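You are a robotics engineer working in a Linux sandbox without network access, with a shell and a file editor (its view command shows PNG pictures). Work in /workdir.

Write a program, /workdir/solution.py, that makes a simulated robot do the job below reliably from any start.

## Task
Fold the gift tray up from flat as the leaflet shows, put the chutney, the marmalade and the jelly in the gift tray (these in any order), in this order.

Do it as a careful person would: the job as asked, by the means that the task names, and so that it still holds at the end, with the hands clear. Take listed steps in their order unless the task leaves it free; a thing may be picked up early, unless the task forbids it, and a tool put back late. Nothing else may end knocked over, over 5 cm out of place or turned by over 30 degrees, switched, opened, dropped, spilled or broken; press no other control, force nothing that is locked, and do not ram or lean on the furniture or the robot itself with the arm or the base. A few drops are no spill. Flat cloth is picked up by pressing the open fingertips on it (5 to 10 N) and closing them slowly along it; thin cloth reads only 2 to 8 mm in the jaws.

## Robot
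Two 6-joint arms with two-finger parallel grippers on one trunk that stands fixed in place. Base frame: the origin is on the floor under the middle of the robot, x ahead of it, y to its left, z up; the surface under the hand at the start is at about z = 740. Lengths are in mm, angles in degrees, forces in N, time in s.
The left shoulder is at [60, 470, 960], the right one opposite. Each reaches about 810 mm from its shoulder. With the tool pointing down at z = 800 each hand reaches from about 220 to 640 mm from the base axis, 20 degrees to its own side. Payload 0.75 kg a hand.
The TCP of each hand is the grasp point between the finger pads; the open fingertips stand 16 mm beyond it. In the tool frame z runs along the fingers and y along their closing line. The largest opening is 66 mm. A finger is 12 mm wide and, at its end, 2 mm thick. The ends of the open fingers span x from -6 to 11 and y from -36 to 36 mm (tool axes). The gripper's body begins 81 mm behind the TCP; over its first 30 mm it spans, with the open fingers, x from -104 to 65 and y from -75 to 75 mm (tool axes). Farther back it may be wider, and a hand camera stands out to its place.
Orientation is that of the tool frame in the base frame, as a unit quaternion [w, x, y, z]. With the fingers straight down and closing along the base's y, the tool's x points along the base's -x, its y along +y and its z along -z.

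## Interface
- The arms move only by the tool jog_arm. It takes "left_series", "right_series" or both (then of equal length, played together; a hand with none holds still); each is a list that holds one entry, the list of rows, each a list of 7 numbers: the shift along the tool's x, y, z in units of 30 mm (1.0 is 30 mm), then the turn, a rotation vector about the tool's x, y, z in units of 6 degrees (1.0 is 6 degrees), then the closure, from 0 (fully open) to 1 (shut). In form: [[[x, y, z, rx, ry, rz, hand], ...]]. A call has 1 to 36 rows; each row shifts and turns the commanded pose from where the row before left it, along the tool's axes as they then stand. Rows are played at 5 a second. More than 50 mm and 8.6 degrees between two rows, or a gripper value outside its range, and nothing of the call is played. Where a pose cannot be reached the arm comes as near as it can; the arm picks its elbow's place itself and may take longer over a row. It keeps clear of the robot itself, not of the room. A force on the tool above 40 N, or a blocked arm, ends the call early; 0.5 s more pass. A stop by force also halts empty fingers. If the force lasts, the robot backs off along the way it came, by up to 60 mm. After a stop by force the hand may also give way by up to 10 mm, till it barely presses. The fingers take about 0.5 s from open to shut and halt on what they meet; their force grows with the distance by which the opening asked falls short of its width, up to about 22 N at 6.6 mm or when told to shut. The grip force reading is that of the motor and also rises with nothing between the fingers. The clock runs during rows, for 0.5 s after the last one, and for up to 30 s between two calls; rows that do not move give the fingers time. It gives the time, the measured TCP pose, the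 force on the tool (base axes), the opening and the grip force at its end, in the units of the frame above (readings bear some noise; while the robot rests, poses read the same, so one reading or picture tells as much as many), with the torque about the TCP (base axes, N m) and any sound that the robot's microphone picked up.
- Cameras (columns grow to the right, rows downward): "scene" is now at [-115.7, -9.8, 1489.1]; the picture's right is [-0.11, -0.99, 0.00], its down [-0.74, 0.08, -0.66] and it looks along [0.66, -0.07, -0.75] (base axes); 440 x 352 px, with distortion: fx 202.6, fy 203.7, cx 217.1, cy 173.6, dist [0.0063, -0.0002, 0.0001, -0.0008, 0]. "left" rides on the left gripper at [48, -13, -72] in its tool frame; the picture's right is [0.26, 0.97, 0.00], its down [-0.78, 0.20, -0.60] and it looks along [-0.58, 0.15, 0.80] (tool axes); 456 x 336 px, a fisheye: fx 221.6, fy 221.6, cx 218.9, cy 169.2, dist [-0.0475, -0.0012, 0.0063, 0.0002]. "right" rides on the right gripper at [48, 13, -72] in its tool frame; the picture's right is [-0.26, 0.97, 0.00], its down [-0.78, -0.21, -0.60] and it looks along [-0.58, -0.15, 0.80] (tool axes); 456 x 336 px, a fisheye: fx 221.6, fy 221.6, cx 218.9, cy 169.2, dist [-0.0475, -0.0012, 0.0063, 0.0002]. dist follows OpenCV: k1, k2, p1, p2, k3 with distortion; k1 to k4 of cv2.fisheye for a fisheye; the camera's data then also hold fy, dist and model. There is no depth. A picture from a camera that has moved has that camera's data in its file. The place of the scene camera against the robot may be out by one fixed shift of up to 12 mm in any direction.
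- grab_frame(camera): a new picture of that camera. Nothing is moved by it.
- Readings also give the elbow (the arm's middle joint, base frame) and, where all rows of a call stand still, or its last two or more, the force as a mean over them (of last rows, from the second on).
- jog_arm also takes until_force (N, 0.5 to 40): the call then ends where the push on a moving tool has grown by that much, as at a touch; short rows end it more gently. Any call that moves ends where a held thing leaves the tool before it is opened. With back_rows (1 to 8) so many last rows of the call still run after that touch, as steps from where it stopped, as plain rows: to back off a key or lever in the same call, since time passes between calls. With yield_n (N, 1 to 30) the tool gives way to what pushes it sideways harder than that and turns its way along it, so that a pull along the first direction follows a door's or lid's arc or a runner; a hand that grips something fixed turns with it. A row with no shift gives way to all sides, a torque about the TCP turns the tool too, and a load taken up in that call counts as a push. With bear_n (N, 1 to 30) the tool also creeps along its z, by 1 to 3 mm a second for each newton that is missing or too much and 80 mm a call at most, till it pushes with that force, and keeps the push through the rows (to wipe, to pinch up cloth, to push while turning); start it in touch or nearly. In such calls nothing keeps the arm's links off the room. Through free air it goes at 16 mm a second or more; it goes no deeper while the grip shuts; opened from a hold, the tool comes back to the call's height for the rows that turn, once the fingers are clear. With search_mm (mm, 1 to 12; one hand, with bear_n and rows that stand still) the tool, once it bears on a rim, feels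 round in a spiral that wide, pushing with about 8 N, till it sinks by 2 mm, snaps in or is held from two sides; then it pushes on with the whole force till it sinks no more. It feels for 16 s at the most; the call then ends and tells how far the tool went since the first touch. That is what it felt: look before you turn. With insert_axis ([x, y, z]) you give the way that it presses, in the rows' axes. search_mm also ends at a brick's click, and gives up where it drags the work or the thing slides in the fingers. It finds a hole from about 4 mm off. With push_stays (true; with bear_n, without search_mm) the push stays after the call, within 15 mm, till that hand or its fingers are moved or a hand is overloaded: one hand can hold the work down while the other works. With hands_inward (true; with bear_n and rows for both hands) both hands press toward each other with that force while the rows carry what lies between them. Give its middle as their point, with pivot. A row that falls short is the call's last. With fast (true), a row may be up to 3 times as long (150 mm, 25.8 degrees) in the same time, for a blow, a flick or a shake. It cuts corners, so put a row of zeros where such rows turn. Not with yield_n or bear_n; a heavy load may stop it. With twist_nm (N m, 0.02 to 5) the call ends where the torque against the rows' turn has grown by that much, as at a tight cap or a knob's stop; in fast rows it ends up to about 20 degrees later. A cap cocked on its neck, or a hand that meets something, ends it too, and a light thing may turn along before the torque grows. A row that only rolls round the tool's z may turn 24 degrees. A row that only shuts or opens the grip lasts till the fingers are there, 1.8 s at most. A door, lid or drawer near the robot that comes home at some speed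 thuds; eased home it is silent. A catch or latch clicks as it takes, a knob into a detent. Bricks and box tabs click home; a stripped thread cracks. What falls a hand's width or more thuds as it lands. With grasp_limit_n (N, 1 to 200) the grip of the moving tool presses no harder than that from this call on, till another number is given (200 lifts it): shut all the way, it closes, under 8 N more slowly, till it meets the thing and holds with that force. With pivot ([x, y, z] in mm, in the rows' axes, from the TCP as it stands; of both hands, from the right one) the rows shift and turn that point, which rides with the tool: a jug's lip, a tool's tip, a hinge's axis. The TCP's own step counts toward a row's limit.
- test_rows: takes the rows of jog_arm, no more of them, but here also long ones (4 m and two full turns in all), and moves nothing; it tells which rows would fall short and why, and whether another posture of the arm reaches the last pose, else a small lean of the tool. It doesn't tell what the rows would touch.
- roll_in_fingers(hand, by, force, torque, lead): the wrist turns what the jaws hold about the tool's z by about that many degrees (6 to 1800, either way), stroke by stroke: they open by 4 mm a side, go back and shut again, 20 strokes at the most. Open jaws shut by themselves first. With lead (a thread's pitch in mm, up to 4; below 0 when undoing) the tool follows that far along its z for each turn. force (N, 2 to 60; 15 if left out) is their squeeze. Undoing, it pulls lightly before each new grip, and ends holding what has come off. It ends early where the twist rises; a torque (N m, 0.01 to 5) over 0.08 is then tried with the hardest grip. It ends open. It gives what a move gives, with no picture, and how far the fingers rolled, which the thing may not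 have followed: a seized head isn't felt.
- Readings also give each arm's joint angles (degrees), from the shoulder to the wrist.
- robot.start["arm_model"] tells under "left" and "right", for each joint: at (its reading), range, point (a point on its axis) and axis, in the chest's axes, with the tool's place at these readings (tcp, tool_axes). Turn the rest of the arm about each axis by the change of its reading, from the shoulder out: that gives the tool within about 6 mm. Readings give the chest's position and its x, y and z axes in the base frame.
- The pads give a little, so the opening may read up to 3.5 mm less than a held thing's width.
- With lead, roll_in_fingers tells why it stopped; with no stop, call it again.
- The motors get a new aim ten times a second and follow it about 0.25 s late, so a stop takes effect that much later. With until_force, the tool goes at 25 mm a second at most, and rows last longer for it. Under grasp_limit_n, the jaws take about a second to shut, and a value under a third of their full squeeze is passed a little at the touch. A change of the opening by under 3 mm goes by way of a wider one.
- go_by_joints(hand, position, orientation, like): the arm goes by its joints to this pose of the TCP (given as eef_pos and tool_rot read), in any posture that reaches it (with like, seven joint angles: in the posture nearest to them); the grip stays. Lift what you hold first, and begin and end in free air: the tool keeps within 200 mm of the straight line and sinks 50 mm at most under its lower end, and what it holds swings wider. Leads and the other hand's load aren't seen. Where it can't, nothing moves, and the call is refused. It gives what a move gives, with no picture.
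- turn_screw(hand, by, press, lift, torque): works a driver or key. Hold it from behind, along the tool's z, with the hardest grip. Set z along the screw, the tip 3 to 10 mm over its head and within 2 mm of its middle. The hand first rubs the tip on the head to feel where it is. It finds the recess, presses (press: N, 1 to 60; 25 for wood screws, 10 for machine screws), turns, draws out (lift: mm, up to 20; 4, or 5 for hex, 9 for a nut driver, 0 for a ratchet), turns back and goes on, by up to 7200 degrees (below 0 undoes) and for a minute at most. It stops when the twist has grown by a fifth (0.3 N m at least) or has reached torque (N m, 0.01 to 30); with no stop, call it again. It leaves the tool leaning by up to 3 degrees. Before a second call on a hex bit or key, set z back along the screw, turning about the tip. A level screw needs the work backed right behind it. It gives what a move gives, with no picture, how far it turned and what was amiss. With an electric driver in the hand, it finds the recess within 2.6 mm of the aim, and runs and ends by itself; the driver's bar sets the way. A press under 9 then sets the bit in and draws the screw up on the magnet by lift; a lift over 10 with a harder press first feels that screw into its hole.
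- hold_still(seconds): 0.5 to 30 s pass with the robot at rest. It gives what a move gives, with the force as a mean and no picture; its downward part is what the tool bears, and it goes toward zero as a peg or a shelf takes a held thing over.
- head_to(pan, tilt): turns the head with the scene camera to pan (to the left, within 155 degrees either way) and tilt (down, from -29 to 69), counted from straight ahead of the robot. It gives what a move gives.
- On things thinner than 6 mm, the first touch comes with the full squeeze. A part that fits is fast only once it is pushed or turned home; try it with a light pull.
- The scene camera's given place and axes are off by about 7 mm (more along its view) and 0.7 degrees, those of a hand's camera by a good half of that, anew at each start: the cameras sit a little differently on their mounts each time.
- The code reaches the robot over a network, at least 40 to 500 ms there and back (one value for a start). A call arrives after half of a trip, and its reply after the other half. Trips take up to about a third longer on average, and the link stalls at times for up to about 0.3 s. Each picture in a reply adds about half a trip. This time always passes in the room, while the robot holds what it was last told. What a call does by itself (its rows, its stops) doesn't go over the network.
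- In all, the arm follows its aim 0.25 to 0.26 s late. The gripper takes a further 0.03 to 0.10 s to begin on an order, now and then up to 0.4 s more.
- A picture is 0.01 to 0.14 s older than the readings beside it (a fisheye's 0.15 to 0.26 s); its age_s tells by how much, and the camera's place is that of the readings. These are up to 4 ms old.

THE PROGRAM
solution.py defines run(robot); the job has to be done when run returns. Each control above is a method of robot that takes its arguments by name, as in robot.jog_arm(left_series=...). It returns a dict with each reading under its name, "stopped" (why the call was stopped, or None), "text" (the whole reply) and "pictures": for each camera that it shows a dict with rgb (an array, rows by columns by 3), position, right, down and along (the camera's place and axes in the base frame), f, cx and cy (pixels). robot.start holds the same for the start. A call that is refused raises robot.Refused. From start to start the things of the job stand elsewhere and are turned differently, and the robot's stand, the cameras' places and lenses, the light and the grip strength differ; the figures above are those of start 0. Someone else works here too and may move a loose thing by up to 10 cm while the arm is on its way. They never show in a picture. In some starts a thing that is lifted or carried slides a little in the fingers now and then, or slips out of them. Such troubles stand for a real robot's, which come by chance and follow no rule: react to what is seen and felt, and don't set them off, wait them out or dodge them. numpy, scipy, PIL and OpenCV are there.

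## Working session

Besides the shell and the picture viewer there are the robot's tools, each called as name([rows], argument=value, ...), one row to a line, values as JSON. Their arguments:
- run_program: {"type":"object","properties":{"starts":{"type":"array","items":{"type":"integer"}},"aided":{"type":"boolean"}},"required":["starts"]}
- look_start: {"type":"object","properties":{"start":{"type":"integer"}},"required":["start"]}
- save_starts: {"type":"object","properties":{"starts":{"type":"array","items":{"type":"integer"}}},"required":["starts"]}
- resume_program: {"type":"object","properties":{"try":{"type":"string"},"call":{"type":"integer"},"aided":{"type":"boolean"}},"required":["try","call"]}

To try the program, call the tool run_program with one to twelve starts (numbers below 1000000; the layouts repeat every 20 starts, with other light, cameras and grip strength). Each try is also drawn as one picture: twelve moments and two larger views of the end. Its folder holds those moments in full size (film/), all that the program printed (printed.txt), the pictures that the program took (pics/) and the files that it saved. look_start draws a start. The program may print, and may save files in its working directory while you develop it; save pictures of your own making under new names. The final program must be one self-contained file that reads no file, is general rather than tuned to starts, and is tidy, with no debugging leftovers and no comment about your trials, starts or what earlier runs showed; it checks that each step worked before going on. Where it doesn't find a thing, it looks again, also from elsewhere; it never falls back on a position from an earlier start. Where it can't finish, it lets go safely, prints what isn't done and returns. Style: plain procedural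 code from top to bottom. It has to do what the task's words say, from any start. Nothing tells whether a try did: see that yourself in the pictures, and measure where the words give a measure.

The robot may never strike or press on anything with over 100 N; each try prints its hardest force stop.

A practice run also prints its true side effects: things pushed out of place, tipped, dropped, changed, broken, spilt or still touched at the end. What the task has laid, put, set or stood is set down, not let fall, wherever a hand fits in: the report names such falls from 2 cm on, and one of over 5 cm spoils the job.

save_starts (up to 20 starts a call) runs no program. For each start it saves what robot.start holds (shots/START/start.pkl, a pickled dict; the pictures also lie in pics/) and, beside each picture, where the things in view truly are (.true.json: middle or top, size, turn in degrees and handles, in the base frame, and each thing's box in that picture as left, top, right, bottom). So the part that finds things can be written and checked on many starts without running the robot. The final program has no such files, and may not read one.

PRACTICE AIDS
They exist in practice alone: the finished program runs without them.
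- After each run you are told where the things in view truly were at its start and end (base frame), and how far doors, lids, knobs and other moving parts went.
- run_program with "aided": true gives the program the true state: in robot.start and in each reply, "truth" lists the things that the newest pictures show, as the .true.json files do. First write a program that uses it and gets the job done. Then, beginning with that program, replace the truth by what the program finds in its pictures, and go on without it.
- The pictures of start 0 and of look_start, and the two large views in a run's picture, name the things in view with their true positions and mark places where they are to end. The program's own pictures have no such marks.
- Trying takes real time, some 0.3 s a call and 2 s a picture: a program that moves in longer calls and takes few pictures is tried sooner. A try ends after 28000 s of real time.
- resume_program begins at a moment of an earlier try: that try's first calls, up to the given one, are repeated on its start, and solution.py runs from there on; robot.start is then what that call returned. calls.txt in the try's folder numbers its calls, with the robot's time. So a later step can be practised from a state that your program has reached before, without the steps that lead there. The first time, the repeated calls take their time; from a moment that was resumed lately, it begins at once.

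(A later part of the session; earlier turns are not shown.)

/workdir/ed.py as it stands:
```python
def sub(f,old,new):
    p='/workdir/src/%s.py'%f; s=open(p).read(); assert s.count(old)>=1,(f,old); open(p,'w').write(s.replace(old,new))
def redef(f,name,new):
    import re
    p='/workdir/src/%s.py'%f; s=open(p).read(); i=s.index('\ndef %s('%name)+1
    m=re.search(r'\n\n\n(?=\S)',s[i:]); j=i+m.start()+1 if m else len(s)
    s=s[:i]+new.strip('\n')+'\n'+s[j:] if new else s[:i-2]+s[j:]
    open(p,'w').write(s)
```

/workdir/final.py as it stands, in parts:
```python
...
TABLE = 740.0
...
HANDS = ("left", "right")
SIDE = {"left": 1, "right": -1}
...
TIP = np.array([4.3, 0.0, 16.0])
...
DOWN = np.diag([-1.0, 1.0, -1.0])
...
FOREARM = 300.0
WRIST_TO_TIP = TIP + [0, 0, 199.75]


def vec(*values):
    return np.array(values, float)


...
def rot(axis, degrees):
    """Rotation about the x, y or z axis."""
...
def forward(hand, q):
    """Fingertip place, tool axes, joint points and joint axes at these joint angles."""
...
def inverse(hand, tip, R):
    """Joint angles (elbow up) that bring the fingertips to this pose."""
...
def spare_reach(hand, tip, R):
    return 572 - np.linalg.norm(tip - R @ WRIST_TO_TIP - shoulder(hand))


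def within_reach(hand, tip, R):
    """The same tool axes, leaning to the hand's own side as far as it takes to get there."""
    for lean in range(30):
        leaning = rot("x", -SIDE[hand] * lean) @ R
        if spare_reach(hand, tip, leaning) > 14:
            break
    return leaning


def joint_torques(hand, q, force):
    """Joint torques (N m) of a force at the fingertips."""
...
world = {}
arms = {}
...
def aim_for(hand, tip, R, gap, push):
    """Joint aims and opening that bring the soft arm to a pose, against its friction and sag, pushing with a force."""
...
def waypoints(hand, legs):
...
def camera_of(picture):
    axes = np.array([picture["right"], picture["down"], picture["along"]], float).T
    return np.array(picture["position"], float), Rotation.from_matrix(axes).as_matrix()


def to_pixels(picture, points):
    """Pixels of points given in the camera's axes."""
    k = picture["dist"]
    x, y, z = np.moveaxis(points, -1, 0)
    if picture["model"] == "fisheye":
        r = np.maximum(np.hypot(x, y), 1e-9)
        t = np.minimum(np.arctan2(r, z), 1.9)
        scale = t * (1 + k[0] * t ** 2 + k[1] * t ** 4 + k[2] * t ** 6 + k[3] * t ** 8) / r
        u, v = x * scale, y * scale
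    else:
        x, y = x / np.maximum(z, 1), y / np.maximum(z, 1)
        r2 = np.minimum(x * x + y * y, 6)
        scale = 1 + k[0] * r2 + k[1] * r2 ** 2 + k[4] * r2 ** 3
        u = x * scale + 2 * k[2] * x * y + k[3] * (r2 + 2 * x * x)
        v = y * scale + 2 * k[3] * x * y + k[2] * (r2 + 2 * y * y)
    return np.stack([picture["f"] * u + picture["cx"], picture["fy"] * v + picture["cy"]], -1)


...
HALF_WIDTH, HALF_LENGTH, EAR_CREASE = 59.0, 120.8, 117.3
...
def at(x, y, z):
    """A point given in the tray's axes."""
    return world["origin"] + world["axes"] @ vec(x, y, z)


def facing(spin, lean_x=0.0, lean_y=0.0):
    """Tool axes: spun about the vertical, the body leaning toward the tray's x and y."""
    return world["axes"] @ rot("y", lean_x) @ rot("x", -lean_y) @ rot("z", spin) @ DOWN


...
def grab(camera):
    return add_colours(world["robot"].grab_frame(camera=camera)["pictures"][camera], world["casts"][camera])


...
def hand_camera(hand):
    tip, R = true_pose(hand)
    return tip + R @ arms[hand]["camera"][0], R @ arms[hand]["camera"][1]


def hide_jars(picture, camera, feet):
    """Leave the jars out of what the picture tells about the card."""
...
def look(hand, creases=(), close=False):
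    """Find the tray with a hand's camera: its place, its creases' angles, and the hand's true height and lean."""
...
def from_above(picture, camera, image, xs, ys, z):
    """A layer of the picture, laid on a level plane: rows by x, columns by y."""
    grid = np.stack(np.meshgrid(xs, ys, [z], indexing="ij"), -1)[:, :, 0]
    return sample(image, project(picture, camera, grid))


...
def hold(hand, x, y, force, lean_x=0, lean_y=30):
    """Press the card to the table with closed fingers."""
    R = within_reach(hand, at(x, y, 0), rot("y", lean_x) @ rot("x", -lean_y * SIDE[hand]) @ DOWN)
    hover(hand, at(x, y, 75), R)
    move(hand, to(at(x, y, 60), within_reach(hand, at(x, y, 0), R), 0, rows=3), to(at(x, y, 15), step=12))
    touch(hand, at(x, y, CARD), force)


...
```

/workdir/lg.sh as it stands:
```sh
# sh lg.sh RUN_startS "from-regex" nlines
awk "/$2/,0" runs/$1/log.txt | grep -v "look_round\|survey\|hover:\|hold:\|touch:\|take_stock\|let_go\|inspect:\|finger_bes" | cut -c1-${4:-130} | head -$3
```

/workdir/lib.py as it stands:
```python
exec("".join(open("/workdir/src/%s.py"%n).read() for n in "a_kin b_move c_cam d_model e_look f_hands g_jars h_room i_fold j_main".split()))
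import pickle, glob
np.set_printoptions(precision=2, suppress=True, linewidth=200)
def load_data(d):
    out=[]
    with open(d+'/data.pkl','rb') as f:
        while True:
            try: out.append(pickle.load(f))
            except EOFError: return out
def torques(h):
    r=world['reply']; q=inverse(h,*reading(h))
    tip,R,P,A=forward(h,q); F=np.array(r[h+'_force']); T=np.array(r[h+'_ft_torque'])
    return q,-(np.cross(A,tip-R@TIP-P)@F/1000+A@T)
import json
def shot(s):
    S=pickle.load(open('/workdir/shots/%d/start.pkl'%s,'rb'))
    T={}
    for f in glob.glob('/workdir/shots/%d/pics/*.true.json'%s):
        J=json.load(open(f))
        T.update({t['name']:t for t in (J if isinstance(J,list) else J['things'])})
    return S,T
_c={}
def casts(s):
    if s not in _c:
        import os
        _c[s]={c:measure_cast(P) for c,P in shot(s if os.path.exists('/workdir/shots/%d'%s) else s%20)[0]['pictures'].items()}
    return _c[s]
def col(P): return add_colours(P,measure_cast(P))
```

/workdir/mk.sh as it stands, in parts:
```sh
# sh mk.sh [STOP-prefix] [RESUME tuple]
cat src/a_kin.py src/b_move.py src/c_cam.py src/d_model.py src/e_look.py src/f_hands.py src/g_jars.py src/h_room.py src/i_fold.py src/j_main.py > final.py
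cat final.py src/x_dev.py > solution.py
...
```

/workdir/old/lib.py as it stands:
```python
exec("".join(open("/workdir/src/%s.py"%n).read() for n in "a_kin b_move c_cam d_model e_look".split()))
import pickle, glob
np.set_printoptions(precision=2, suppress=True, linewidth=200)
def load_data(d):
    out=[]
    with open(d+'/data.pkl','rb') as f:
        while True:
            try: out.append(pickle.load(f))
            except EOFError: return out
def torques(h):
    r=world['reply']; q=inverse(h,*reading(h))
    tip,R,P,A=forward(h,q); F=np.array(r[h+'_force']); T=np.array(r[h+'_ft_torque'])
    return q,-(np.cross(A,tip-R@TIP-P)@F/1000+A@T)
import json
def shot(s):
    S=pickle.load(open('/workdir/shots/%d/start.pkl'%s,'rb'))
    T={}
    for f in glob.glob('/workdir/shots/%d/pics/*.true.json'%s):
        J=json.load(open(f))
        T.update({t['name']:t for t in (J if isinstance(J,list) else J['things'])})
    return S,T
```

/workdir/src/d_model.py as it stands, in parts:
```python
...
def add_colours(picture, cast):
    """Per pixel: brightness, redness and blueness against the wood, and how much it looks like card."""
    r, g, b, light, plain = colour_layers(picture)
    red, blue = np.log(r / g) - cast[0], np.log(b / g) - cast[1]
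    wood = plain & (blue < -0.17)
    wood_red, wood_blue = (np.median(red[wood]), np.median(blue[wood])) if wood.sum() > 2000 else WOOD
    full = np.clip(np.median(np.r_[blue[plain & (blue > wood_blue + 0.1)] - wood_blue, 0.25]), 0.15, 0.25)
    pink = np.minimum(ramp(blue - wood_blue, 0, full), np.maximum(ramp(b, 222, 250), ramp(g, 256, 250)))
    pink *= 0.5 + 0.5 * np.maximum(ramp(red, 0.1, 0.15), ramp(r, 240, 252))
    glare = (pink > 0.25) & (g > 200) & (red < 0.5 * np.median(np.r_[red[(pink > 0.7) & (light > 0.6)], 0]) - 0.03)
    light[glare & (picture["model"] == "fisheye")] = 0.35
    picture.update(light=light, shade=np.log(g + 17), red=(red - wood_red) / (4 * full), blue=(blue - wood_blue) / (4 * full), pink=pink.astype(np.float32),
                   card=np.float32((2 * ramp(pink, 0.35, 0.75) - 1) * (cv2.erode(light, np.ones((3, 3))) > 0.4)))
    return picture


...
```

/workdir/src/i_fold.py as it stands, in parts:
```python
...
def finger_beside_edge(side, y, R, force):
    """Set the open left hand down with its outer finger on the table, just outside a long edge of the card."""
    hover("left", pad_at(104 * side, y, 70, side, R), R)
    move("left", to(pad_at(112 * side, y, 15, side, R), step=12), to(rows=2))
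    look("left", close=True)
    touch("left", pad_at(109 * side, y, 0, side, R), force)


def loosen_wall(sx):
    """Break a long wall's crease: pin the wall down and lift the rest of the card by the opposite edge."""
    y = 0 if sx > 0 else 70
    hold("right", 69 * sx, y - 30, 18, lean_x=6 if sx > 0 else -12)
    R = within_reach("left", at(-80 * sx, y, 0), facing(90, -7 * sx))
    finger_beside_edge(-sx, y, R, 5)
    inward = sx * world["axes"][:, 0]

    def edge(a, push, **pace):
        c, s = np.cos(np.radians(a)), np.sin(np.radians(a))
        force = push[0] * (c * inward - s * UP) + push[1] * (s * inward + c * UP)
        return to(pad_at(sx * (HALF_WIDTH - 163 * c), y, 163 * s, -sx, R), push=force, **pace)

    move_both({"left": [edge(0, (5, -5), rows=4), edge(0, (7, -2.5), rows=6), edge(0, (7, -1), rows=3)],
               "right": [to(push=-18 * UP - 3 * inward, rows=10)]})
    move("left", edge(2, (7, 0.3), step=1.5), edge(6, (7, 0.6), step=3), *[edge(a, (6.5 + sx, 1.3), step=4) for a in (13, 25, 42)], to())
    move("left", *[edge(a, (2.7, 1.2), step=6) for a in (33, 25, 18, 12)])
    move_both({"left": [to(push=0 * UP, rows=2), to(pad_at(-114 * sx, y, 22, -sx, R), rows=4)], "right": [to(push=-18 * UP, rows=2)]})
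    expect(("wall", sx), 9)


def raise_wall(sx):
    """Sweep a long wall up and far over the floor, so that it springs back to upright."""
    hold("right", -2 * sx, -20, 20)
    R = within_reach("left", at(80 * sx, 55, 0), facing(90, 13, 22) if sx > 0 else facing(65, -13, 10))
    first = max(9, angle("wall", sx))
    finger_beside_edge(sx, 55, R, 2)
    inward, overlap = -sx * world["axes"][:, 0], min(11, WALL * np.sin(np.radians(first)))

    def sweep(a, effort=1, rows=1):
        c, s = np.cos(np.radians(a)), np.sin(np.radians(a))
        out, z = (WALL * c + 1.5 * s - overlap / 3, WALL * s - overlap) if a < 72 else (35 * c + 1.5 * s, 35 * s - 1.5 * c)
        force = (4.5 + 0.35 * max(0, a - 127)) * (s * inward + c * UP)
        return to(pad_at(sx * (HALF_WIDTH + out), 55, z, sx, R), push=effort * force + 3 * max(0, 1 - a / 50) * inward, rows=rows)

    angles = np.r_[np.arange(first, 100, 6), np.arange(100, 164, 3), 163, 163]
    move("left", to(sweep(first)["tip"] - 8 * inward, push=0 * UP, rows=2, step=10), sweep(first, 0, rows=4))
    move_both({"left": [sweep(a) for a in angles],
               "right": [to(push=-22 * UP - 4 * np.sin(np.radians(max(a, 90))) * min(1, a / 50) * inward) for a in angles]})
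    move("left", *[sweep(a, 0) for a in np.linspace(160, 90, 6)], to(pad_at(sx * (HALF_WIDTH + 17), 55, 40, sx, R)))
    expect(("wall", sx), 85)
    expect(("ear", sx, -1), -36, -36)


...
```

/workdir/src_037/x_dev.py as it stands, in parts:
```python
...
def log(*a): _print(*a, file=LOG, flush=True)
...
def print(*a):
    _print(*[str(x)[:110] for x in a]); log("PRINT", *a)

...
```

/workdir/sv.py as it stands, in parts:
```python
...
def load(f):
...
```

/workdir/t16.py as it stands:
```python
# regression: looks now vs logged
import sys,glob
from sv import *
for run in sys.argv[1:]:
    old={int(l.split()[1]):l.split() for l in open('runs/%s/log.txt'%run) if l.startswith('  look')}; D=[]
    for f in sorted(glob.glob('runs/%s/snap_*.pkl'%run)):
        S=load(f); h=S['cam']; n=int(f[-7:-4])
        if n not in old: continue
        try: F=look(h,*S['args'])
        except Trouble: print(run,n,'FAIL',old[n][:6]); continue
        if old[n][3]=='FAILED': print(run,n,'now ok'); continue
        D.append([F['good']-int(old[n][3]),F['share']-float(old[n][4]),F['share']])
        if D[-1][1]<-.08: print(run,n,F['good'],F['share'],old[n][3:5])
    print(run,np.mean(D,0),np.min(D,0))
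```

```bash
cd /workdir && cat > t18.py <<'E'
from sv import *
import lib
import sys
for n in (76,80,84):
    S=load('runs/040_start123/snap_%03d.pkl'%n)
    old=lib.fit_outline
    def fo(*a):
        f=old(*a); print(n,f['good'],round(f['share'],2),a[1][0].round(),f['camera'][0].round()); return f
    lib.fit_outline=fo
    try: look(S['cam'],*S['args'])
    except Trouble as t: print(t)
    lib.fit_outline=old
S=load('runs/040_start123/snap_076.pkl')
P=grab('right'); hide_jars(P,hand_camera('right'),world['jars'].values())
cv2.imwrite('v/a.png',np.hstack([P['pink']*255,(P['card']+1)*127,np.clip(P['light'],0,1)*255])[::-1,::-1].astype('u1'))
E
python3 t18.py
```

```text
76 22 0.44 [ -36. -119.  170.] [ -40. -119.  170.]
76 20 0.43 [ -38. -119.  170.] [ -40. -120.  170.]
the right camera doesn't make out the tray
80 32 0.59 [ -34. -120.  169.] [ -39. -119.  169.]
80 25 0.53 [ -37. -120.  169.] [ -39. -121.  169.]
the right camera doesn't make out the tray
84 38 0.75 [ -35. -119.  170.] [ -39. -120.  169.]
84 41 0.77 [ -39. -119.  170.] [ -39. -120.  169.]
```

View /workdir/v/a.png

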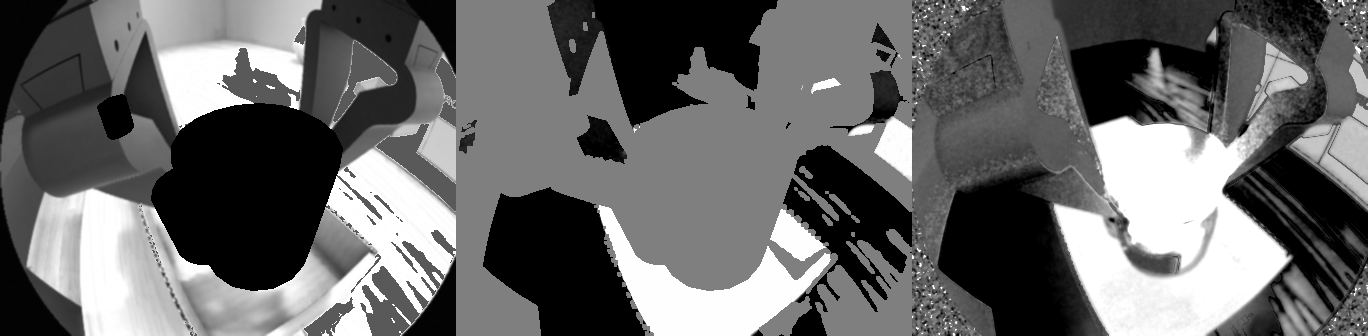

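```bash
cd /workdir && cp -r src src_040 && python3 - <<'E'
from ed import *
sub('src/d_model.py','''    light[glare & (picture["model"] == "fisheye")] = 0.35
''','''    if picture["model"] == "fisheye":
        light[cv2.morphologyEx(np.uint8(glare), cv2.MORPH_OPEN, np.ones((3, 3))) > 0] = 0.35
''')
E
python3 t18.py; (timeout 550 python3 t16.py 040_start123 040_start105 040_start106 040_start107 040_start110 040_start16 > /tmp/a.txt &  timeout 550 python3 t16.py 040_start112 040_start113 040_start137 040_start2 040_start115 040_start118 > /tmp/b.txt; wait); cat /tmp/a.txt /tmp/b.txt
```

```text
76 22 0.44 [ -36. -119.  170.] [ -40. -119.  170.]
76 20 0.43 [ -38. -119.  170.] [ -40. -120.  170.]
the right camera doesn't make out the tray
80 32 0.59 [ -34. -120.  169.] [ -39. -119.  169.]
80 25 0.53 [ -37. -120.  169.] [ -39. -121.  169.]
the right camera doesn't make out the tray
84 38 0.75 [ -35. -119.  170.] [ -39. -120.  169.]
84 41 0.77 [ -39. -119.  170.] [ -39. -120.  169.]
040_start123 76 FAIL ['look', '76', 'right', 'FAILED']
040_start123 80 FAIL ['look', '80', 'right', 'FAILED']
040_start123 [0.   0.   0.95] [ 0.   -0.    0.77]
040_start105 [ 0.   -0.    0.95] [ 0.   -0.    0.82]
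040_start106 [ 0.   -0.    0.95] [ 0.   -0.    0.86]
040_start107 [0.   0.   0.95] [ 0.   -0.01  0.78]
040_start110 [0.   0.   0.92] [ 0.   -0.    0.66]
040_start16 [ 0.   -0.    0.92] [ 0.   -0.    0.85]
040_start112 [ 0.   -0.    0.95] [ 0.   -0.    0.89]
040_start113 [0.   0.   0.96] [ 0.   -0.    0.88]
040_start137 28 FAIL ['look', '28', 'left', 'FAILED']
040_start137 [ 0.   -0.    0.94] [ 0.   -0.    0.68]
040_start2 [ 0.   -0.    0.96] [ 0.   -0.    0.88]
040_start115 [0.   0.   0.96] [ 0.  -0.   0.9]
040_start118 25 FAIL ['look', '25', 'left', 'FAILED']
040_start118 34 FAIL ['look', '34', 'left', 'FAILED']
040_start118 39 FAIL ['look', '39', 'left', 'FAILED']
040_start118 44 FAIL ['look', '44', 'left', 'FAILED']
040_start118 49 FAIL ['look', '49', 'left', 'FAILED']
040_start118 [0.   0.   0.89] [ 0.   -0.    0.62]Traceback (most recent call last):
  File "<stdin>", line 2, in <module>
  File "/workdir/ed.py", line 2, in sub
    p='/workdir/src/%s.py'%f; s=open(p).read(); assert s.count(old)>=1,(f,old); open(p,'w').write(s.replace(old,new))
                                ~~~~^^^
FileNotFoundError: [Errno 2] No such file or directory: '/workdir/src/src/d_model.py.py'
```

```bash
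cd /workdir && cat ed.py; grep -h "40 N\|force on" runs/040_*/log.txt | cut -c1-220; sh lg.sh 040_start107 "== raise the far" 24 170
```

```text
def sub(f,old,new):
    p='/workdir/src/%s.py'%f; s=open(p).read(); assert s.count(old)>=1,(f,old); open(p,'w').write(s.replace(old,new))
def redef(f,name,new):
    import re
    p='/workdir/src/%s.py'%f; s=open(p).read(); i=s.index('\ndef %s('%name)+1
    m=re.search(r'\n\n\n(?=\S)',s[i:]); j=i+m.start()+1 if m else len(s)
    s=s[:i]+new.strip('\n')+'\n'+s[j:] if new else s[:i-2]+s[j:]
    open(p,'w').write(s)
#130 raise_wall:16 l[21 57 39] e[28 2 20] w66 r[-11 -22 7] e[-2 4 4] w0 | F=50 @[367 -20 13] !! ['stopped in row 16 (right hand): the force on the tool passed its limit at 40 N (the readings are from after th']
PRINT raise the far wall: stopped in row 16 (right hand): the force on the tool passed its limit at 40 N (the readings are from after the stop); the commanded pose is now the measured one
#191 raise_wall:16 l[-73 38 12] e[-75 -3 -8] w66 r[-1 -19 7] e[1 4 4] w0 | N=13 @[388 3 0] !! ['stopped in row 3 (right hand): the force on the tool passed its limit at 40 N (the readings are from after the']
PRINT raise the near wall: stopped in row 3 (right hand): the force on the tool passed its limit at 40 N (the readings are from after the stop); the commanded pose is now the measured one
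#103 raise_wall:16 l[35 55 38] e[41 0 19] w66 r[-4 -21 7] e[-2 5 4] w13 | F=69 @[388 4 2] !! ['stopped in row 13 (right hand): the force on the tool passed its limit at 40 N (the readings are from after th']
PRINT raise the far wall: stopped in row 13 (right hand): the force on the tool passed its limit at 40 N (the readings are from after the stop); the commanded pose is now the measured one
#105 raise_wall:16 l[32 56 40] e[38 1 21] w66 r[4 -20 7] e[0 5 4] w0 | F=48 @[380 -5 14] !! ['stopped in row 13 (right hand): the force on the tool passed its limit at 40 N (the readings are from after th']
PRINT raise the far wall: stopped in row 13 (right hand): the force on the tool passed its limit at 40 N (the readings are from after the stop); the commanded pose is now the measured one
== raise the far wall call 115 t=263
  look 28 r 102 0.97 err[-5 -1  0] dz3.5 tw [0.6 0.2] 
  touch r 0.9
  look 29 l 114 0.94 err[4 5 0] dz-0.2 tw [ 3.2 -1.5] 
  look 30 l 91 0.97 err[2 7 1] dz0.1 tw [ 3.4 -1.2] 
  touch l 9.2
#129 raise_wall:15 l[64 53 12] e[-1 -2 -1] w66 | F=26 
#130 raise_wall:16 l[21 57 39] e[28 2 20] w66 r[-11 -22 7] e[-2 4 4] w0 | F=50 @[367 -20 13] !! ['stopped in row 16 (right hand): the force on the tool passed its limit a
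PRINT raise the far wall: stopped in row 16 (right hand): the force on the tool passed its limit at 40 N (the readings are from after the stop); the commanded pose is now
  look 32 l 149 0.96 err[5 1 0] dz-2.4 tw [ 2.8 -1. ] F=27(47)
  touch l 0.2
  look 33 r 106 0.87 err[-3 -2  0] dz2.3 tw [0.2 0.6] F=31(47)
  touch r 0.2
#148 slide_tray:16 l[59 129 3] e[-5 -4 0] w0 r[11 -76 3] e[3 -8 0] w0 | @[387 -2 5] 
#149 slide_tray:16 l[67 138 4] e[-2 -1 1] w0 r[12 -67 3] e[7 -6 0] w0 | @[389 6 4] 
#150 slide_tray:16 l[70 137 4] e[3 1 1] w0 r[2 -65 3] e[1 -2 0] w0 | @[386 7 1] 
#151 slide_tray:16 l[70 138 4] e[9 3 1] w0 r[2 -65 3] e[-5 3 0] w0 | 
#152 slide_tray:25 l[66 140 4] e[-4 2 1] w0 r[3 -65 3] e[0 0 0] w0 | 
  look 34 l 185 0.91 err[-3  0  0] dz2.1 tw [ 2.7 -1.9] F=33(47)
  look 36 l 188 0.92 err[-2  0  0] dz1.2 tw [ 2.7 -1.8] N=11(12) F=44(47)
  look 37 r 103 0.97 err[-6  1  0] dz3.3 tw [1.1 0.4] 
  touch r 0.4
  look 38 l 108 0.93 err[3 4 0] dz0.4 tw [ 3.1 -1.4] 
  look 39 l 78 0.94 err[3 5 1] dz0.1 tw [ 3.4 -1.2] 
```

```bash
cd /workdir && python3 - <<'E'
from ed import *
sub('d_model','''    light[glare & (picture["model"] == "fisheye")] = 0.35
''','''    if picture["model"] == "fisheye":
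        light[cv2.morphologyEx(np.uint8(glare), cv2.MORPH_OPEN, np.ones((3, 3))) > 0] = 0.35
''')
E
python3 t18.py; cat jl.py; cat > t19.py <<'E'
from lib import *
import sys,re
for d in sorted(glob.glob('runs/%s_start*'%sys.argv[1])):
    D=load_data(d); L=[l for l in open(d+'/log.txt') if l.startswith('#')]
    s=''
    for l,(r,a) in zip(L,D):
        if re.search(sys.argv[2],l):
            s+=' %s:%s'%(l.split()[0],np.round(r[sys.argv[3]+'_force']).astype(int))
    print(d[-8:],re.sub(' +',' ',s)[:260])
E
python3 t19.py 040 'raise_wall:1[56]' right; grep -n -B8 -A3 "^#191" runs/040_start107/log.txt | cut -c1-150
```

```text
76 31 0.5 [ -36. -119.  170.] [ -40. -119.  170.]
76 30 0.5 [ -37. -121.  170.] [ -40. -119.  170.]
the right camera doesn't make out the tray
80 31 0.58 [ -34. -120.  169.] [ -38. -120.  169.]
80 48 0.76 [ -37. -120.  169.] [ -39. -118.  169.]
84 42 0.74 [ -35. -119.  170.] [ -39. -120.  169.]
84 40 0.75 [ -39. -119.  170.] [ -40. -119.  169.]
from lib import *
import sys
d,h,a0,a1='runs/'+sys.argv[1],sys.argv[2],int(sys.argv[3]),int(sys.argv[4])
D=load_data(d); L=[l for l in open(d+'/log.txt') if l[0]=='#']
for l,(r,a) in zip(L,D):
    n=int(l.split()[0][1:])
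    if a0<=n<=a1 and ' %s['%h[0] in l:
        world['reply']=r; a=a[h]; c=inverse(h,*a['command'])
        print(n,l.split()[1],c.round().astype(int),'d',(inverse(h,*reading(h))-c).round(1),l.split('|')[1].strip()[:150])
start105  #118:[ 4 6 21] #119:[ 3 6 22] #120:[ 4 4 23] #138:[ 4 6 18] #139:[ 5 2 19] #140:[ 0 -1 17]
start106  #150:[ 6 6 19] #151:[ 4 5 22] #152:[ 4 4 22] #170:[ 5 4 17] #171:[ 0 0 18] #172:[ 1 0 19]
start107  #129:[ 5 5 19] #130:[-2 -1 2] #171:[ 5 6 20] #172:[-1 2 21] #190:[ 8 9 20] #191:[-1 0 1] #213:[ 4 3 20] #214:[ 6 4 20] #215:[ 3 3 19]
start110  #138:[ 7 8 21] #139:[ 2 5 24] #140:[ 3 5 25] #158:[ 8 8 20] #159:[ 5 3 22] #160:[ 1 0 23]
start112  #102:[ 4 6 21] #103:[-2 -1 6] #125:[ 2 4 20] #126:[ 4 6 22] #144:[ 5 7 18] #145:[ 0 -1 22] #146:[ 2 0 19]
start113  #105:[ 5 5 21] #106:[ 2 7 19] #107:[ 3 7 19] #125:[ 6 5 18] #126:[ 2 -1 22] #127:[ 0 -2 20]
start115 
start118 
start123  #104:[ 3 4 20] #105:[-2 -1 3] #127:[ 2 4 19] #128:[ 4 6 20] #165:[ 4 6 18] #166:[ 1 2 18] #167:[ 4 3 18]
start137  #170:[ 6 5 17] #171:[-1 1 21] #172:[-1 1 20] #190:[ 5 5 17] #191:[ 3 2 16] #192:[ 6 5 16]
_start16 
0_start2  #129:[ 4 4 21] #130:[ 2 4 23] #131:[ 1 4 25] #149:[ 5 7 18] #150:[ 3 1 20] #151:[ 2 0 21]
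205-#184 hover:3 l[-76 39 78] e[-1 -3 -1] w66 | 
206-  look 43 l 131 0.99 err[-1  5  0] dz-1.9 tw [ 1.9 -1.2] 
207-#186 finger_beside_edge:3 l[-83 42 24] e[0 0 0] w66 | 
208-  look 44 l 107 0.98 err[0 4 1] dz-1.8 tw [ 1.5 -1.1] 
209-#188 touch:2 l[-81 41 9] e[0 0 1] w66 | 
210-#189 touch:9 l[-80 41 10] e[0 0 1] w66 | 
211-  touch l -0.5
212-#190 raise_wall:15 l[-75 40 9] e[-3 -2 0] w66 | N=10 
213:#191 raise_wall:16 l[-73 38 12] e[-75 -3 -8] w66 r[-1 -19 7] e[1 4 4] w0 | N=13 @[388 3 0] !! ['stopped in row 3 (right hand): the force on the to
214-PRINT raise the near wall: stopped in row 3 (right hand): the force on the tool passed its limit at 40 N (the readings are from after the stop); t
215-#192 take_stock:6 l[-73 38 13] e[0 0 0] w66 | 
216-#193 let_go:5 l[-73 38 13] e[0 -1 0] w66 | 
```

```bash
cd /workdir && cat > t20.py <<'E'
from lib import *
import sys,re
d='runs/'+sys.argv[1]
D=load_data(d); L=[l for l in open(d+'/log.txt') if l.startswith('#')]
for l,(r,a) in zip(L,D):
    if l.split()[0][1:] in sys.argv[2:]:
        print(l[:100]); print('\n'.join(x for x in r['text'].split('\n') if not re.match('chest|head|.*elbow|.*tool_rot|.*eef',x)))
E
python3 t20.py 040_start107 190 191 213; python3 jl.py 040_start107 right 180 191
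```

```text
#190 raise_wall:15 l[-75 40 9] e[-3 -2 0] w66 | N=10 

clock: 433.5
left_force: [-10.9, 7.6, 6.8]
left_ft_torque: [0.05, 0.19, 0.06]
left_width: 66.1
left_finger_force: 0.0
left_joint angles: [60.2, 34.6, 0.0, 101.6, -7.4, 27.9, 131.6]
right_force: [8.4, 9.0, 19.7]
right_ft_torque: [0.18, 0.18, -0.07]
right_width: 0.0
right_finger_force: 21.7
right_joint angles: [47.1, 46.3, 0.0, 84.6, 38.1, 32.5, 16.6]
left joints allow a turn about the tool's z of: [300.0, -40.0]
stops so far: 1, the hardest at 40 N
#191 raise_wall:16 l[-73 38 12] e[-75 -3 -8] w66 r[-1 -19 7] e[1 4 4] w0 | N=13 @[388 3 0] !! ['stop
clock: 434.7
left_force: [-1.2, 1.5, 2.4]
left_ft_torque: [0.02, -0.05, 0.04]
left_width: 66.1
left_finger_force: 0.1
left_joint angles: [60.1, 34.2, 0.0, 101.5, -7.3, 27.8, 131.9]
right_force: [-1.0, -0.5, 1.4]
right_ft_torque: [0.0, 0.11, -0.07]
right_width: 0.0
right_finger_force: 0.1
right_joint angles: [47.1, 45.9, 0.0, 84.5, 38.7, 32.8, 16.5]
left joints allow a turn about the tool's z of: [300.0, -40.0]
right joints allow a turn about the tool's z of: [160.0, -190.0]
stops so far: 2, the hardest at 40 N
stopped in row 3 (right hand): the force on the tool passed its limit at 40 N (the readings are from after the stop); the commanded pose is now the measured one
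#213 raise_wall:15 l[-75 39 10] e[-3 -2 1] w66 | N=11 

clock: 480.2
left_force: [-10.2, 7.6, 3.6]
left_ft_torque: [-0.08, 0.03, 0.12]
left_width: 66.1
left_finger_force: 0.1
left_joint angles: [60.0, 35.0, 0.0, 100.7, -6.6, 28.2, 130.2]
right_force: [4.1, 3.4, 20.1]
right_ft_torque: [0.24, 0.04, -0.1]
right_width: 0.0
right_finger_force: 22.1
right_joint angles: [46.6, 45.9, 0.0, 85.2, 38.4, 32.8, 16.0]
left joints allow a turn about the tool's z of: [300.0, -40.0]
stops so far: 2, the hardest at 40 N
181 hold:4 [47 44 83 37 34 19] d [-0.2  0.6  0.8 -0.8  0.3  0.6] 
182 touch:2 [47 47 84 38 33 17] d [-0.2 -0.4 -0.   0.1  0.1 -0. ] 
183 touch:9 [47 48 86 36 34 17] d [-0.2 -1.8 -1.7  1.7 -1.5 -0.5] 
191 raise_wall:16 [47 48 86 36 34 17] d [-0.3 -2.1 -1.   2.3 -1.5 -0.5] N=13 @[388 3 0] !! ['stopped in row 3 (right hand): the force on the tool passed its limit at 40 N (the readings are from after the']
```

```bash
cd /workdir && sh lg.sh 040_start16 "slide_tray:25" 48 150; ls runs/040_start16 | head -20; ls runs/040_start16/film
```

```text
#33 slide_tray:25 l[-51 336 1] e[0 0 -2] w0 r[-53 38 3] e[-1 1 0] w0 | 
  look 7 l 136 0.93 err[-5 -1 -1] dz0.8 tw [ 4.9 -0.4] 
  look 9 r 96 0.98 err[-1  1  0] dz-3.5 tw [-0.2 -1.6] 
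  touch r 9.1
  look 10 l 124 0.98 err[-3  4 -2] dz-0.1 tw [ 3.2 -3.3] 
  look 11 l 118 0.96 err[-2  5 -1] dz-0.7 tw [ 2.9 -3.3] 
  touch l 3.2
#49 loosen_wall:13 l[-31 18 10] e[40 18 6] w66 r[69 -36 -1] e[0 -2 -4] w0 | @[470 28 -10] 
#50 loosen_wall:15 l[4 23 111] e[34 23 -3] w66 | 
#51 loosen_wall:16 l[-48 8 42] e[20 8 4] w66 | 
#52 loosen_wall:17 l[-79 1 24] e[2 1 -2] w66 r[70 -35 -1] e[2 -1 -4] w0 | 
  look 12 l 153 0.90 err[-2 -2 -1] dz-0.7 tw [ 4.2 -2. ] N=4(-0) F=6(-0)
PRINT loosen the far wall: not done yet
  look 14 l 109 0.91 err[ 6  5 -1] dz-2.7 tw [ 4.1 -1.5] 
  touch l 4.0
  look 15 r 107 0.94 err[ 2 -5 -1] dz4.3 tw [-0.4 -2.6] 
  touch r 4.5
#74 slide_tray:16 l[-57 95 3] e[0 4 0] w0 r[-17 -140 3] e[0 -3 0] w0 | @[437 30 -4] 
#75 slide_tray:25 l[-57 95 3] e[0 0 0] w0 r[-18 -140 3] e[0 0 0] w0 | 
  look 16 l 109 0.87 err[-2 -1 -1] dz-0.7 tw [ 4.5 -1.8] 
  look 18 l 134 0.86 err[ 0 -1 -1] dz0.0 tw [ 4.3 -2. ] N=9(0) F=2(0)
  look 19 r 95 0.98 err[0 5 1] dz1.1 tw [-1.  -1.8] 
PRINT loosen the far wall: right hand out of reach, approached as far as the arm can: row 8 (row 8: joint 2 at its end (1 is at the shoulder); short b
  look 21 l 136 0.88 err[ 1 -2  0] dz-0.2 tw [ 4.3 -2. ] N=8(0) F=3(-0)
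  look 22 r 95 0.97 err[ 2 11  1] dz1.0 tw [-0.9 -2. ] 
PRINT loosen the far wall: right hand out of reach, approached as far as the arm can: row 6 (row 6: joint 2 at its end (1 is at the shoulder); short b
  look 24 l 103 0.92 err[6 4 0] dz-3.6 tw [ 4.3 -1. ] 
  touch l 2.5
  look 25 r 94 0.89 err[ 1 -4 -1] dz3.8 tw [-0.3 -2.2] 
  touch r 3.9
#114 slide_tray:16 l[-19 87 3] e[0 3 0] w0 r[-10 -160 3] e[0 0 0] w0 | @[431 32 -1] 
#115 slide_tray:25 l[-19 87 3] e[0 0 0] w0 r[-10 -160 3] e[0 0 0] w0 | 
  look 26 l 111 0.86 err[-1 -2  0] dz-0.0 tw [ 4.4 -1.9] 
  look 28 l 115 0.88 err[-1 -2  0] dz-0.0 tw [ 4.4 -1.9] N=5(0) F=3(0)
  look 29 r 95 1.00 err[-1  0  1] dz0.1 tw [-0.9 -1.9] 
PRINT loosen the far wall: something is under the right hand
  look 31 l 122 0.87 err[-1 -2 -1] dz-0.0 tw [ 4.4 -1.8] N=2(0) F=4(-0)
  look 32 r 93 0.99 err[ 2 11  1] dz0.7 tw [-0.8 -2.1] 
PRINT loosen the far wall: right hand out of reach, approached as far as the arm can: row 6 (row 6: joint 2 at its end (1 is at the shoulder); short b
  look 34 l 139 0.90 err[-1 -2  0] dz0.1 tw [ 4.5 -1.8] N=1(0) F=4(0)
  look 35 r 91 0.98 err[1 8 1] dz0.7 tw [-0.8 -2. ] 
PRINT loosen the far wall: right hand out of reach, approached as far as the arm can: row 6 (row 6: joint 2 at its end (1 is at the shoulder); short b
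PRINT Stopped: could not loosen the far wall. Not done: folding the tray, putting the chutney in, putting the marmalade in, putting the jelly in.
END t=344 N=0 F=-0 nr=0 nl=0 fr=-0 fl=0 Ro=0 Rr=1 Ri=0 Lo=0 Lr=-0 Li=0
calls.txt
data.pkl
film
film.png
log.txt
pics
printed.txt
snap_001.pkl
snap_002.pkl
snap_003.pkl
snap_004.pkl
snap_005.pkl
snap_006.pkl
snap_007.pkl
snap_008.pkl
snap_009.pkl
snap_010.pkl
snap_011.pkl
snap_012.pkl
snap_013.pkl
00_0s.png
01_19s.png
02_43s.png
03_69s.png
04_86s.png
05_116s.png
06_140s.png
07_178s.png
08_205s.png
09_247s.png
10_298s.png
11_345s.png
```

```bash
cd /workdir && cat > t21.py <<'E'
from lib import *
import sys
ims=[]
for s in (16,0,1,4,19):
    S,T=shot(s); P=S['pictures']['scene']
    xs,ys=np.arange(720,180,-2.),np.arange(460,-460,-2.)
    im=from_above(P,camera_of(P),P['rgb'],xs,ys,TABLE)[...,::-1].copy()
    for x in (250,300,350,400,500,600): cv2.line(im,(0,int((720-x)/2)),(20,int((720-x)/2)),(0,255,0)); cv2.putText(im,str(x),(22,int((720-x)/2)+4),0,.35,(0,255,0))
    ims.append(im)
cv2.imwrite('v/a.png',np.hstack(ims[:3]))
E
python3 t21.py
```

```text
(no output)
```

View /workdir/v/a.png

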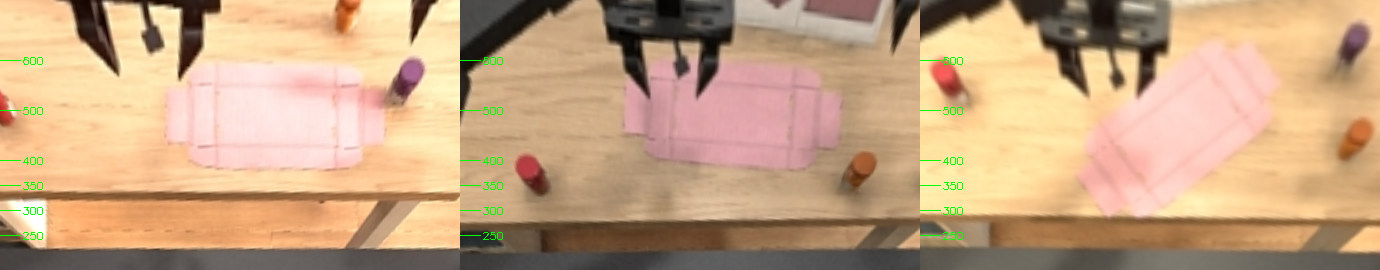

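```bash
cd /workdir && python3 - <<'E'
from ed import *
redef('a_kin','within_reach','''
def within_reach(hand, tip, R):
    """The same tool axes, leaning to the hand's own side as far as it takes to get there and the table allows."""
    for _ in range(30):
        leaning = rot("x", -SIDE[hand]) @ R
        if spare_reach(hand, tip, R) > 14 or (GRIPPER_BODY @ leaning[2]).min() < 8:
            break
        R = leaning
    return R
''')
sub('a_kin','WRIST_TO_TIP = TIP + [0, 0, 199.75]\n','WRIST_TO_TIP = TIP + [0, 0, 199.75]\nGRIPPER_BODY = np.array([(x, y, -81) for x in (-104, 65) for y in (-75, 75)]) - TIP\n')
E
cat > dry.py <<'E'
import lib,sys
from lib import *
rec=[]
def mb(paths):
    for h,legs in paths.items():
        for tip,R,gap,push in waypoints(h,legs):
            aim=aim_for(h,tip,R,gap,push); t,Rc=forward(h,aim)[:2]
            rec.append((h,spare_reach(h,tip,R),aim[1],tip[2]-TABLE+(GRIPPER_BODY@R[2]).min(),aim[4],np.degrees(np.arccos(-R[2,2]))))
lib.move_both=mb; lib.look=lambda *a,**k:None; lib.true_pose=lambda h:arms[h]['goal']; lib.settle=lambda *a,**k:None
def go(x,y,yaw,f):
    world.update(origin=vec(x,y,TABLE),axes=rot('z',yaw),angles=np.zeros(12),clicks=0,seated=set())
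    for h in HANDS:
        g=(vec(300,430*SIDE[h],960),DOWN)
        arms[h]=dict(bias=np.zeros(6),gap=66,shift=np.zeros(3),twist=np.eye(3),goal=g,q=inverse(h,*g),way=np.zeros(6),push=np.zeros(3))
    rec.clear(); f(); out=[]
    for h in HANDS:
        A=np.array([r[1:] for r in rec if r[0]==h] or [[99,0,99,99,0]])
        out.append([A[:,0].min(),A[:,1].max(),A[:,2].min(),A[:,3].min(),A[:,4].max()])
    return np.array(out)
steps={'LF':lambda:loosen_wall(1),'LN':lambda:loosen_wall(-1),'RF':lambda:raise_wall(1),'RN':lambda:raise_wall(-1)}
for h in HANDS:
    for n,f in (('ear',fold_ears),('loo',loosen_end),('rol',roll_end),('sea',seat_end)): steps[n+h[0]]=lambda f=f,h=h:f(h)
if __name__=='__main__':
  for x,y in eval(sys.argv[1]):
    print('==',x,y,' per hand: spare q1 body pitch lean')
    for n,f in steps.items():
        if len(sys.argv)>2 and n not in sys.argv[2:]: continue
        o=go(x,y,0,f)
        if len(sys.argv)>2 or o[:,0].min()<16 or o[:,2].min()<12 or o[:,3].min()<8: print(n,*[' '.join('%3d'%v for v in r)+' |' for r in o])
E
python3 dry.py "[(390,5),(402,12),(430,29),(430,10)]"
```

```text
== 390 5  per hand: spare q1 body pitch lean
LN  14  56  64  63  13 | 101  45  33  14  32 |
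RF  15  57  34  51  26 |  86  47  47  31  29 |
earl  10  54  49   9  22 |  84  47  47  32  29 |
earr  91  46  47  31  29 |  11  54  49  10  22 |
== 402 12  per hand: spare q1 body pitch lean
LF  24  47  89  53   7 |  13  60  35  52  30 |
LN  15  56  58  62  16 |  89  47  33  16  32 |
earl  10  54  49  10  22 |  71  49  47  34  29 |
earr  88  46  47  33  29 |  10  55  49  12  22 |
== 430 29  per hand: spare q1 body pitch lean
LF  23  47  89  52   7 |   4  66   9  51  43 |
LN  15  57  41  60  23 |  60  52  33  22  32 |
RF   7  60  14  52  33 |  41  55  47  39  29 |
earl   9  55  49  11  22 |  40  54  47  39  29 |
earr  78  47  47  36  29 |  11  57  43  16  31 |
loor  99   0  99  99   0 |  10  55  79  30  40 |
== 430 10  per hand: spare q1 body pitch lean
LF   8  50  89  55   7 |  15  64   9  51  43 |
LN  14  58  30  58  27 |  76  49  33  19  32 |
RF  -1  63  14  52  33 |  54  52  47  37  29 |
earl  11  55  49  13  22 |  53  52  47  38  29 |
earr  66  49  47  37  29 |  11  56  49  14  26 |
```

```bash
cd /workdir && python3 - <<'E'
from ed import *
sub('i_fold','    y = 0 if sx > 0 else 70\n','    y = (0 if sx > 0 else 80) - world["origin"][1]\n')
sub('i_fold','''    hold("right", -2 * sx, -20, 20)
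    R = within_reach("left", at(80 * sx, 55, 0), facing(90, 13, 22) if sx > 0 else facing(65, -13, 10))
''','''    y = 80 if sx > 0 else 55
    hold("right", -2 * sx, y - 75, 20)
    R = within_reach("left", at(80 * sx, y, 0), facing(90, 10, 22) if sx > 0 else facing(65, -13, 10))
''')
sub('i_fold','finger_beside_edge(sx, 55, R, 2)','finger_beside_edge(sx, y, R, 2)')
sub('i_fold','(HALF_WIDTH + out), 55, z','(HALF_WIDTH + out), y, z')
sub('i_fold','(HALF_WIDTH + 17), 55, 40','(HALF_WIDTH + 17), y, 40')
E
python3 dry.py "[(390,5),(402,12),(422,0),(402,-10),(425,25),(440,10),(440,40)]" LF LN RF RN; grep -h "slide_tray:16" -A1 runs/040_*/log.txt runs/037_*/log.txt| grep -o "@\[.*\]\|slide_tray:25" | tr '\n' ' ' | sed 's/slide_tray:25/\n/g' | awk -F@ '{printf "%s", $NF}'; grep -h -m1 -o "edge [0-9]*" runs/040_*/log.txt | tr '\n' ' '
```

```text
== 390 5  per hand: spare q1 body pitch lean
LF  20  48  89  54   7 |  29  57  35  49  30 |
LN  15  55  66  63  13 |  96  46  33  15  32 |
RF  36  53  39  46  24 |  67  50  47  33  29 |
RN  93  41  73  29  16 |  83  48  47  32  29 |
== 402 12  per hand: spare q1 body pitch lean
LF  14  49  89  55   7 |  20  59  35  51  30 |
LN  14  56  58  62  16 |  90  47  33  16  32 |
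RF  29  54  39  47  24 |  54  52  47  35  29 |
RN  92  42  73  29  16 |  70  50  47  34  29 |
== 422 0  per hand: spare q1 body pitch lean
LF   4  51  89  56   7 |  12  62  27  52  34 |
LN  14  57  39  59  23 |  80  48  33  18  32 |
RF  15  58  27  48  28 |  49  53  47  37  29 |
RN  70  45  73  31  16 |  64  51  47  36  29 |
== 402 -10  per hand: spare q1 body pitch lean
LF  14  49  89  55   7 |  20  59  35  51  30 |
LN  14  56  58  62  16 |  90  47  33  16  32 |
RF  17  56  39  48  24 |  70  50  47  33  29 |
RN  74  44  73  31  16 |  85  48  47  33  29 |
== 425 25  per hand: spare q1 body pitch lean
LF   2  51  89  57   7 |  14  62  23  52  36 |
LN  15  57  34  58  25 |  79  49  33  19  32 |
RF  17  57  39  50  24 |  29  57  47  40  29 |
RN  87  42  73  28  16 |  44  54  47  39  29 |
== 440 10  per hand: spare q1 body pitch lean
LF  -5  53  89  58   7 |  12  64   9  52  43 |
LN  11  59  22  58  30 |  71  50  33  20  32 |
RF  14  59  12  49  34 |  30  57  47  41  29 |
RN  66  46  73  31  16 |  44  54  47  40  29 |
== 440 40  per hand: spare q1 body pitch lean
LF  -5  53  89  58   7 |  12  64   9  52  43 |
LN  11  59  22  58  30 |  71  50  33  20  32 |
RF  16  57  32  50  26 |  11  61  45  43  30 |
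RN  88  42  73  27  16 |  23  58  47  42  29 |
[419 16 4] [400 10 11] [402 8 8] [394 -6 2] [386 7 1] [424 -1 -19] [404 2 -11] [400 4 -7] [395 8 -2] [427 8 -4] [412 12 -2] [398 0 -9] [390 3 2]  [396 2 7] [393 7 9] [392 -19 2] [394 -1 2] [441 16 0] [437 30 -4] [431 32 -1] [391 12 -2] [414 7 11] [409 11 7] [409 11 5] [416 -19 8] [395 3 4] [392 8 3] [394 4 6] [420 3 -7] [414 6 -3] [399 3 4] [389 4 2]  edge 281 edge 247 edge 243 edge 222 edge 237 edge 285 edge 226 edge 216 edge 221 edge 221 edge 336 edge 233 
```

```bash
cd /workdir && for d in runs/040_*; do echo -n "${d#runs/040_start}: "; awk '/== loosen the far/,/== loosen the near/' $d/log.txt | grep -B3 -A1 "loosen_wall:13" | grep "touch l\|loosen_wall" | sed 's/loosen_wall//; s/w66//; s/w0//; s/#[0-9]* //' | tr '\n' ' ' | tr -s ' ' | cut -c1-330; echo; done
```

```text
105:  touch l 2.3 :13 l[-70 -2 3] e[1 -1 -1] r[58 -42 3] e[1 0 0] | :15 l[-26 -2 116] e[3 -1 3] | N=4 F=42 Ro=3 Lo=2 @[435 17 4] 

106:  touch l 0.8 :13 l[-70 2 3] e[1 2 -1] r[65 -19 3] e[1 0 0] | :15 l[14 20 112] e[44 21 -1] | F=2 touch l -1.5 :13 l[-69 2 4] e[2 2 0] r[68 -17 3] e[0 -1 0] | :15 l[-3 10 113] e[26 10 0] | N=4 F=50 Ro=2 @[425 10 8] 

107:  touch l 0.3 :13 l[-70 2 5] e[1 2 0] r[66 -34 3] e[0 1 0] | :15 l[7 20 112] e[37 20 -1] | F=3 touch l -0.7 :13 l[-67 3 6] e[5 3 2] r[70 -60 3] e[2 1 0] | :15 l[-5 11 114] e[25 11 1] | N=4 F=50 Ro=2 Lo=2 @[416 -6 2] 

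110:  touch l 3.9 :13 l[-70 1 4] e[1 1 0] r[70 -27 3] e[0 0 0] | :15 l[-27 1 114] e[3 1 1] | N=4 F=41 Ro=2 Lo=2 @[416 3 -6] 

112:  touch l -0.2 :13 l[-70 -1 4] e[1 -1 0] r[64 -38 3] e[-1 0 0] | :15 l[-10 8 111] e[19 8 -2] | N=4 F=49 Ro=3 Lo=3 @[415 7 -2] 

113:  touch l 1.2 :13 l[-70 2 4] e[1 2 0] r[71 -33 2] e[0 3 -1] | :15 l[-9 15 110] e[20 15 -3] | N=4 F=48 Ro=3 Lo=2 @[448 7 -5] 

115:  touch l 1.5 :13 l[-70 0 4] e[1 1 0] r[67 -38 3] e[-2 0 0] | :15 l[-27 0 116] e[2 0 3] | N=5 F=42 Ro=3 Lo=2 @[415 -4 -8] 

118:  touch l 2.0 :13 l[-71 0 4] e[1 0 0] r[67 -32 3] e[-1 0 0] | :15 l[-29 0 115] e[1 0 2] | N=4 F=42 Ro=3 Lo=2 @[404 2 2] 

123:  touch l 1.5 :13 l[-70 1 4] e[1 1 0] r[79 -24 2] e[-1 1 -1] | :15 l[-1 10 118] e[28 10 5] | N=4 F=52 Ro=2 Lo=2 @[419 3 7] 

137:  touch l 1.3 :13 l[-71 0 4] e[1 0 0] r[66 -38 3] e[1 0 0] | :15 l[-7 9 113] e[22 10 0] | N=4 F=50 Ro=2 Lo=2 @[412 -20 2] 

16:  touch l 3.2 :13 l[-31 18 10] e[40 18 6] r[69 -36 -1] e[0 -2 -4] | @[470 28 -10] :15 l[4 23 111] e[34 23 -3] | 

2:  touch l 1.3 :13 l[-70 0 4] e[1 0 0] r[68 -26 3] e[-1 1 0] | :15 l[-20 5 113] e[10 5 0] | N=4 F=45 Ro=3 Lo=2 @[409 10 -2] 
```

```bash
cd /workdir && for d in runs/040_* runs/037_*; do echo -n "${d#runs/0}: "; awk '/== loosen the near/,/== raise the far/' $d/log.txt | grep -A8 "loosen_wall:15" | grep ":15\|look.*N=" | sed 's/loosen_wall//; s/w66//; s/w0//; s/#[0-9]* //; s/look.*\] N/N/; s/[RL]o=[0-9]//g' | tr '\n' ' ' | tr -s ' ' | cut -c1-200; echo; done | grep .
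```

```text
40_start105: :15 l[16 70 109] e[-13 -1 -5] | N=38 F=32 @[405 13 4] N=11(14) F=18(18) 
40_start106: :15 l[9 68 107] e[-20 -3 -7] | N=40 F=33 @[390 3 8] N=12(14) F=20(23) 
40_start107: :15 l[14 69 104] e[-15 -2 -9] | N=36 F=37 @[382 -12 4] N=10(12) F=22(23) 
40_start110: :15 l[20 75 106] e[-9 3 -6] | N=36 F=31 @[388 3 -5] N=6(11) F=12(18) 
40_start112: :15 l[14 68 105] e[-15 -3 -8] | N=37 F=35 @[381 4 -2] N=7(12) F=19(22) 
40_start113: :15 l[16 69 105] e[-14 -3 -7] | N=36 F=37 @[415 5 -4] N=9(11) F=20(22) 
40_start115: :15 l[20 71 105] e[-10 0 -6] | N=36 F=32 @[388 -3 -7] N=9(11) F=16(18) 
40_start118: :15 l[15 70 109] e[-14 -1 -5] | N=37 F=32 @[377 0 3] N=3(12) F=21(18) 
40_start123: :15 l[10 69 106] e[-19 -3 -8] | N=39 F=36 @[383 -3 8] N=10(14) F=21(24) 
40_start137: :15 l[14 70 104] e[-15 -1 -9] | N=36 F=37 @[379 -25 4] N=6(12) F=20(22) 
40_start16: 
40_start2: :15 l[18 73 107] e[-11 2 -5] | N=36 F=35 @[379 9 -2] N=12(12) F=17(20) 
37_start1: :15 l[8 71 106] e[-21 -2 -7] | N=39 F=35 @[393 8 5] N=9(13) F=22(24) 
37_start14: :15 l[12 67 108] e[-18 -2 -5] | N=37 F=37 @[380 -6 6] N=14(14) F=19(22) 
37_start16: 
37_start2: 
37_start4: :15 l[16 71 104] e[-13 -1 -8] | N=37 F=34 @[399 4 -4] N=11(13) F=18(20) 
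37_start8: :15 l[18 76 106] e[-11 2 -7] | N=36 F=33 @[385 0 4] N=11(13) F=16(19) 
```

```bash
cd /workdir && grep "N=3(12)" runs/040_start118/log.txt; grep "N=9(0)" runs/040_start16/log.txt; n=$(grep -m1 "N=3(12)" runs/040_start118/log.txt | awk '{print $2}'); python3 sv.py 2 1.6 040:118:$n 040:16:18
```

```text
  look 20 l 181 0.91 err[ 3 -1  0] dz-1.5 tw [ 4.  -3.3] N=3(12) F=21(18)
  look 22 l 173 0.94 err[ 4 -1  0] dz-1.3 tw [ 4.1 -3.3] N=3(12) F=20(18)
  look 18 l 134 0.86 err[ 0 -1 -1] dz0.0 tw [ 4.3 -2. ] N=9(0) F=2(0)
```

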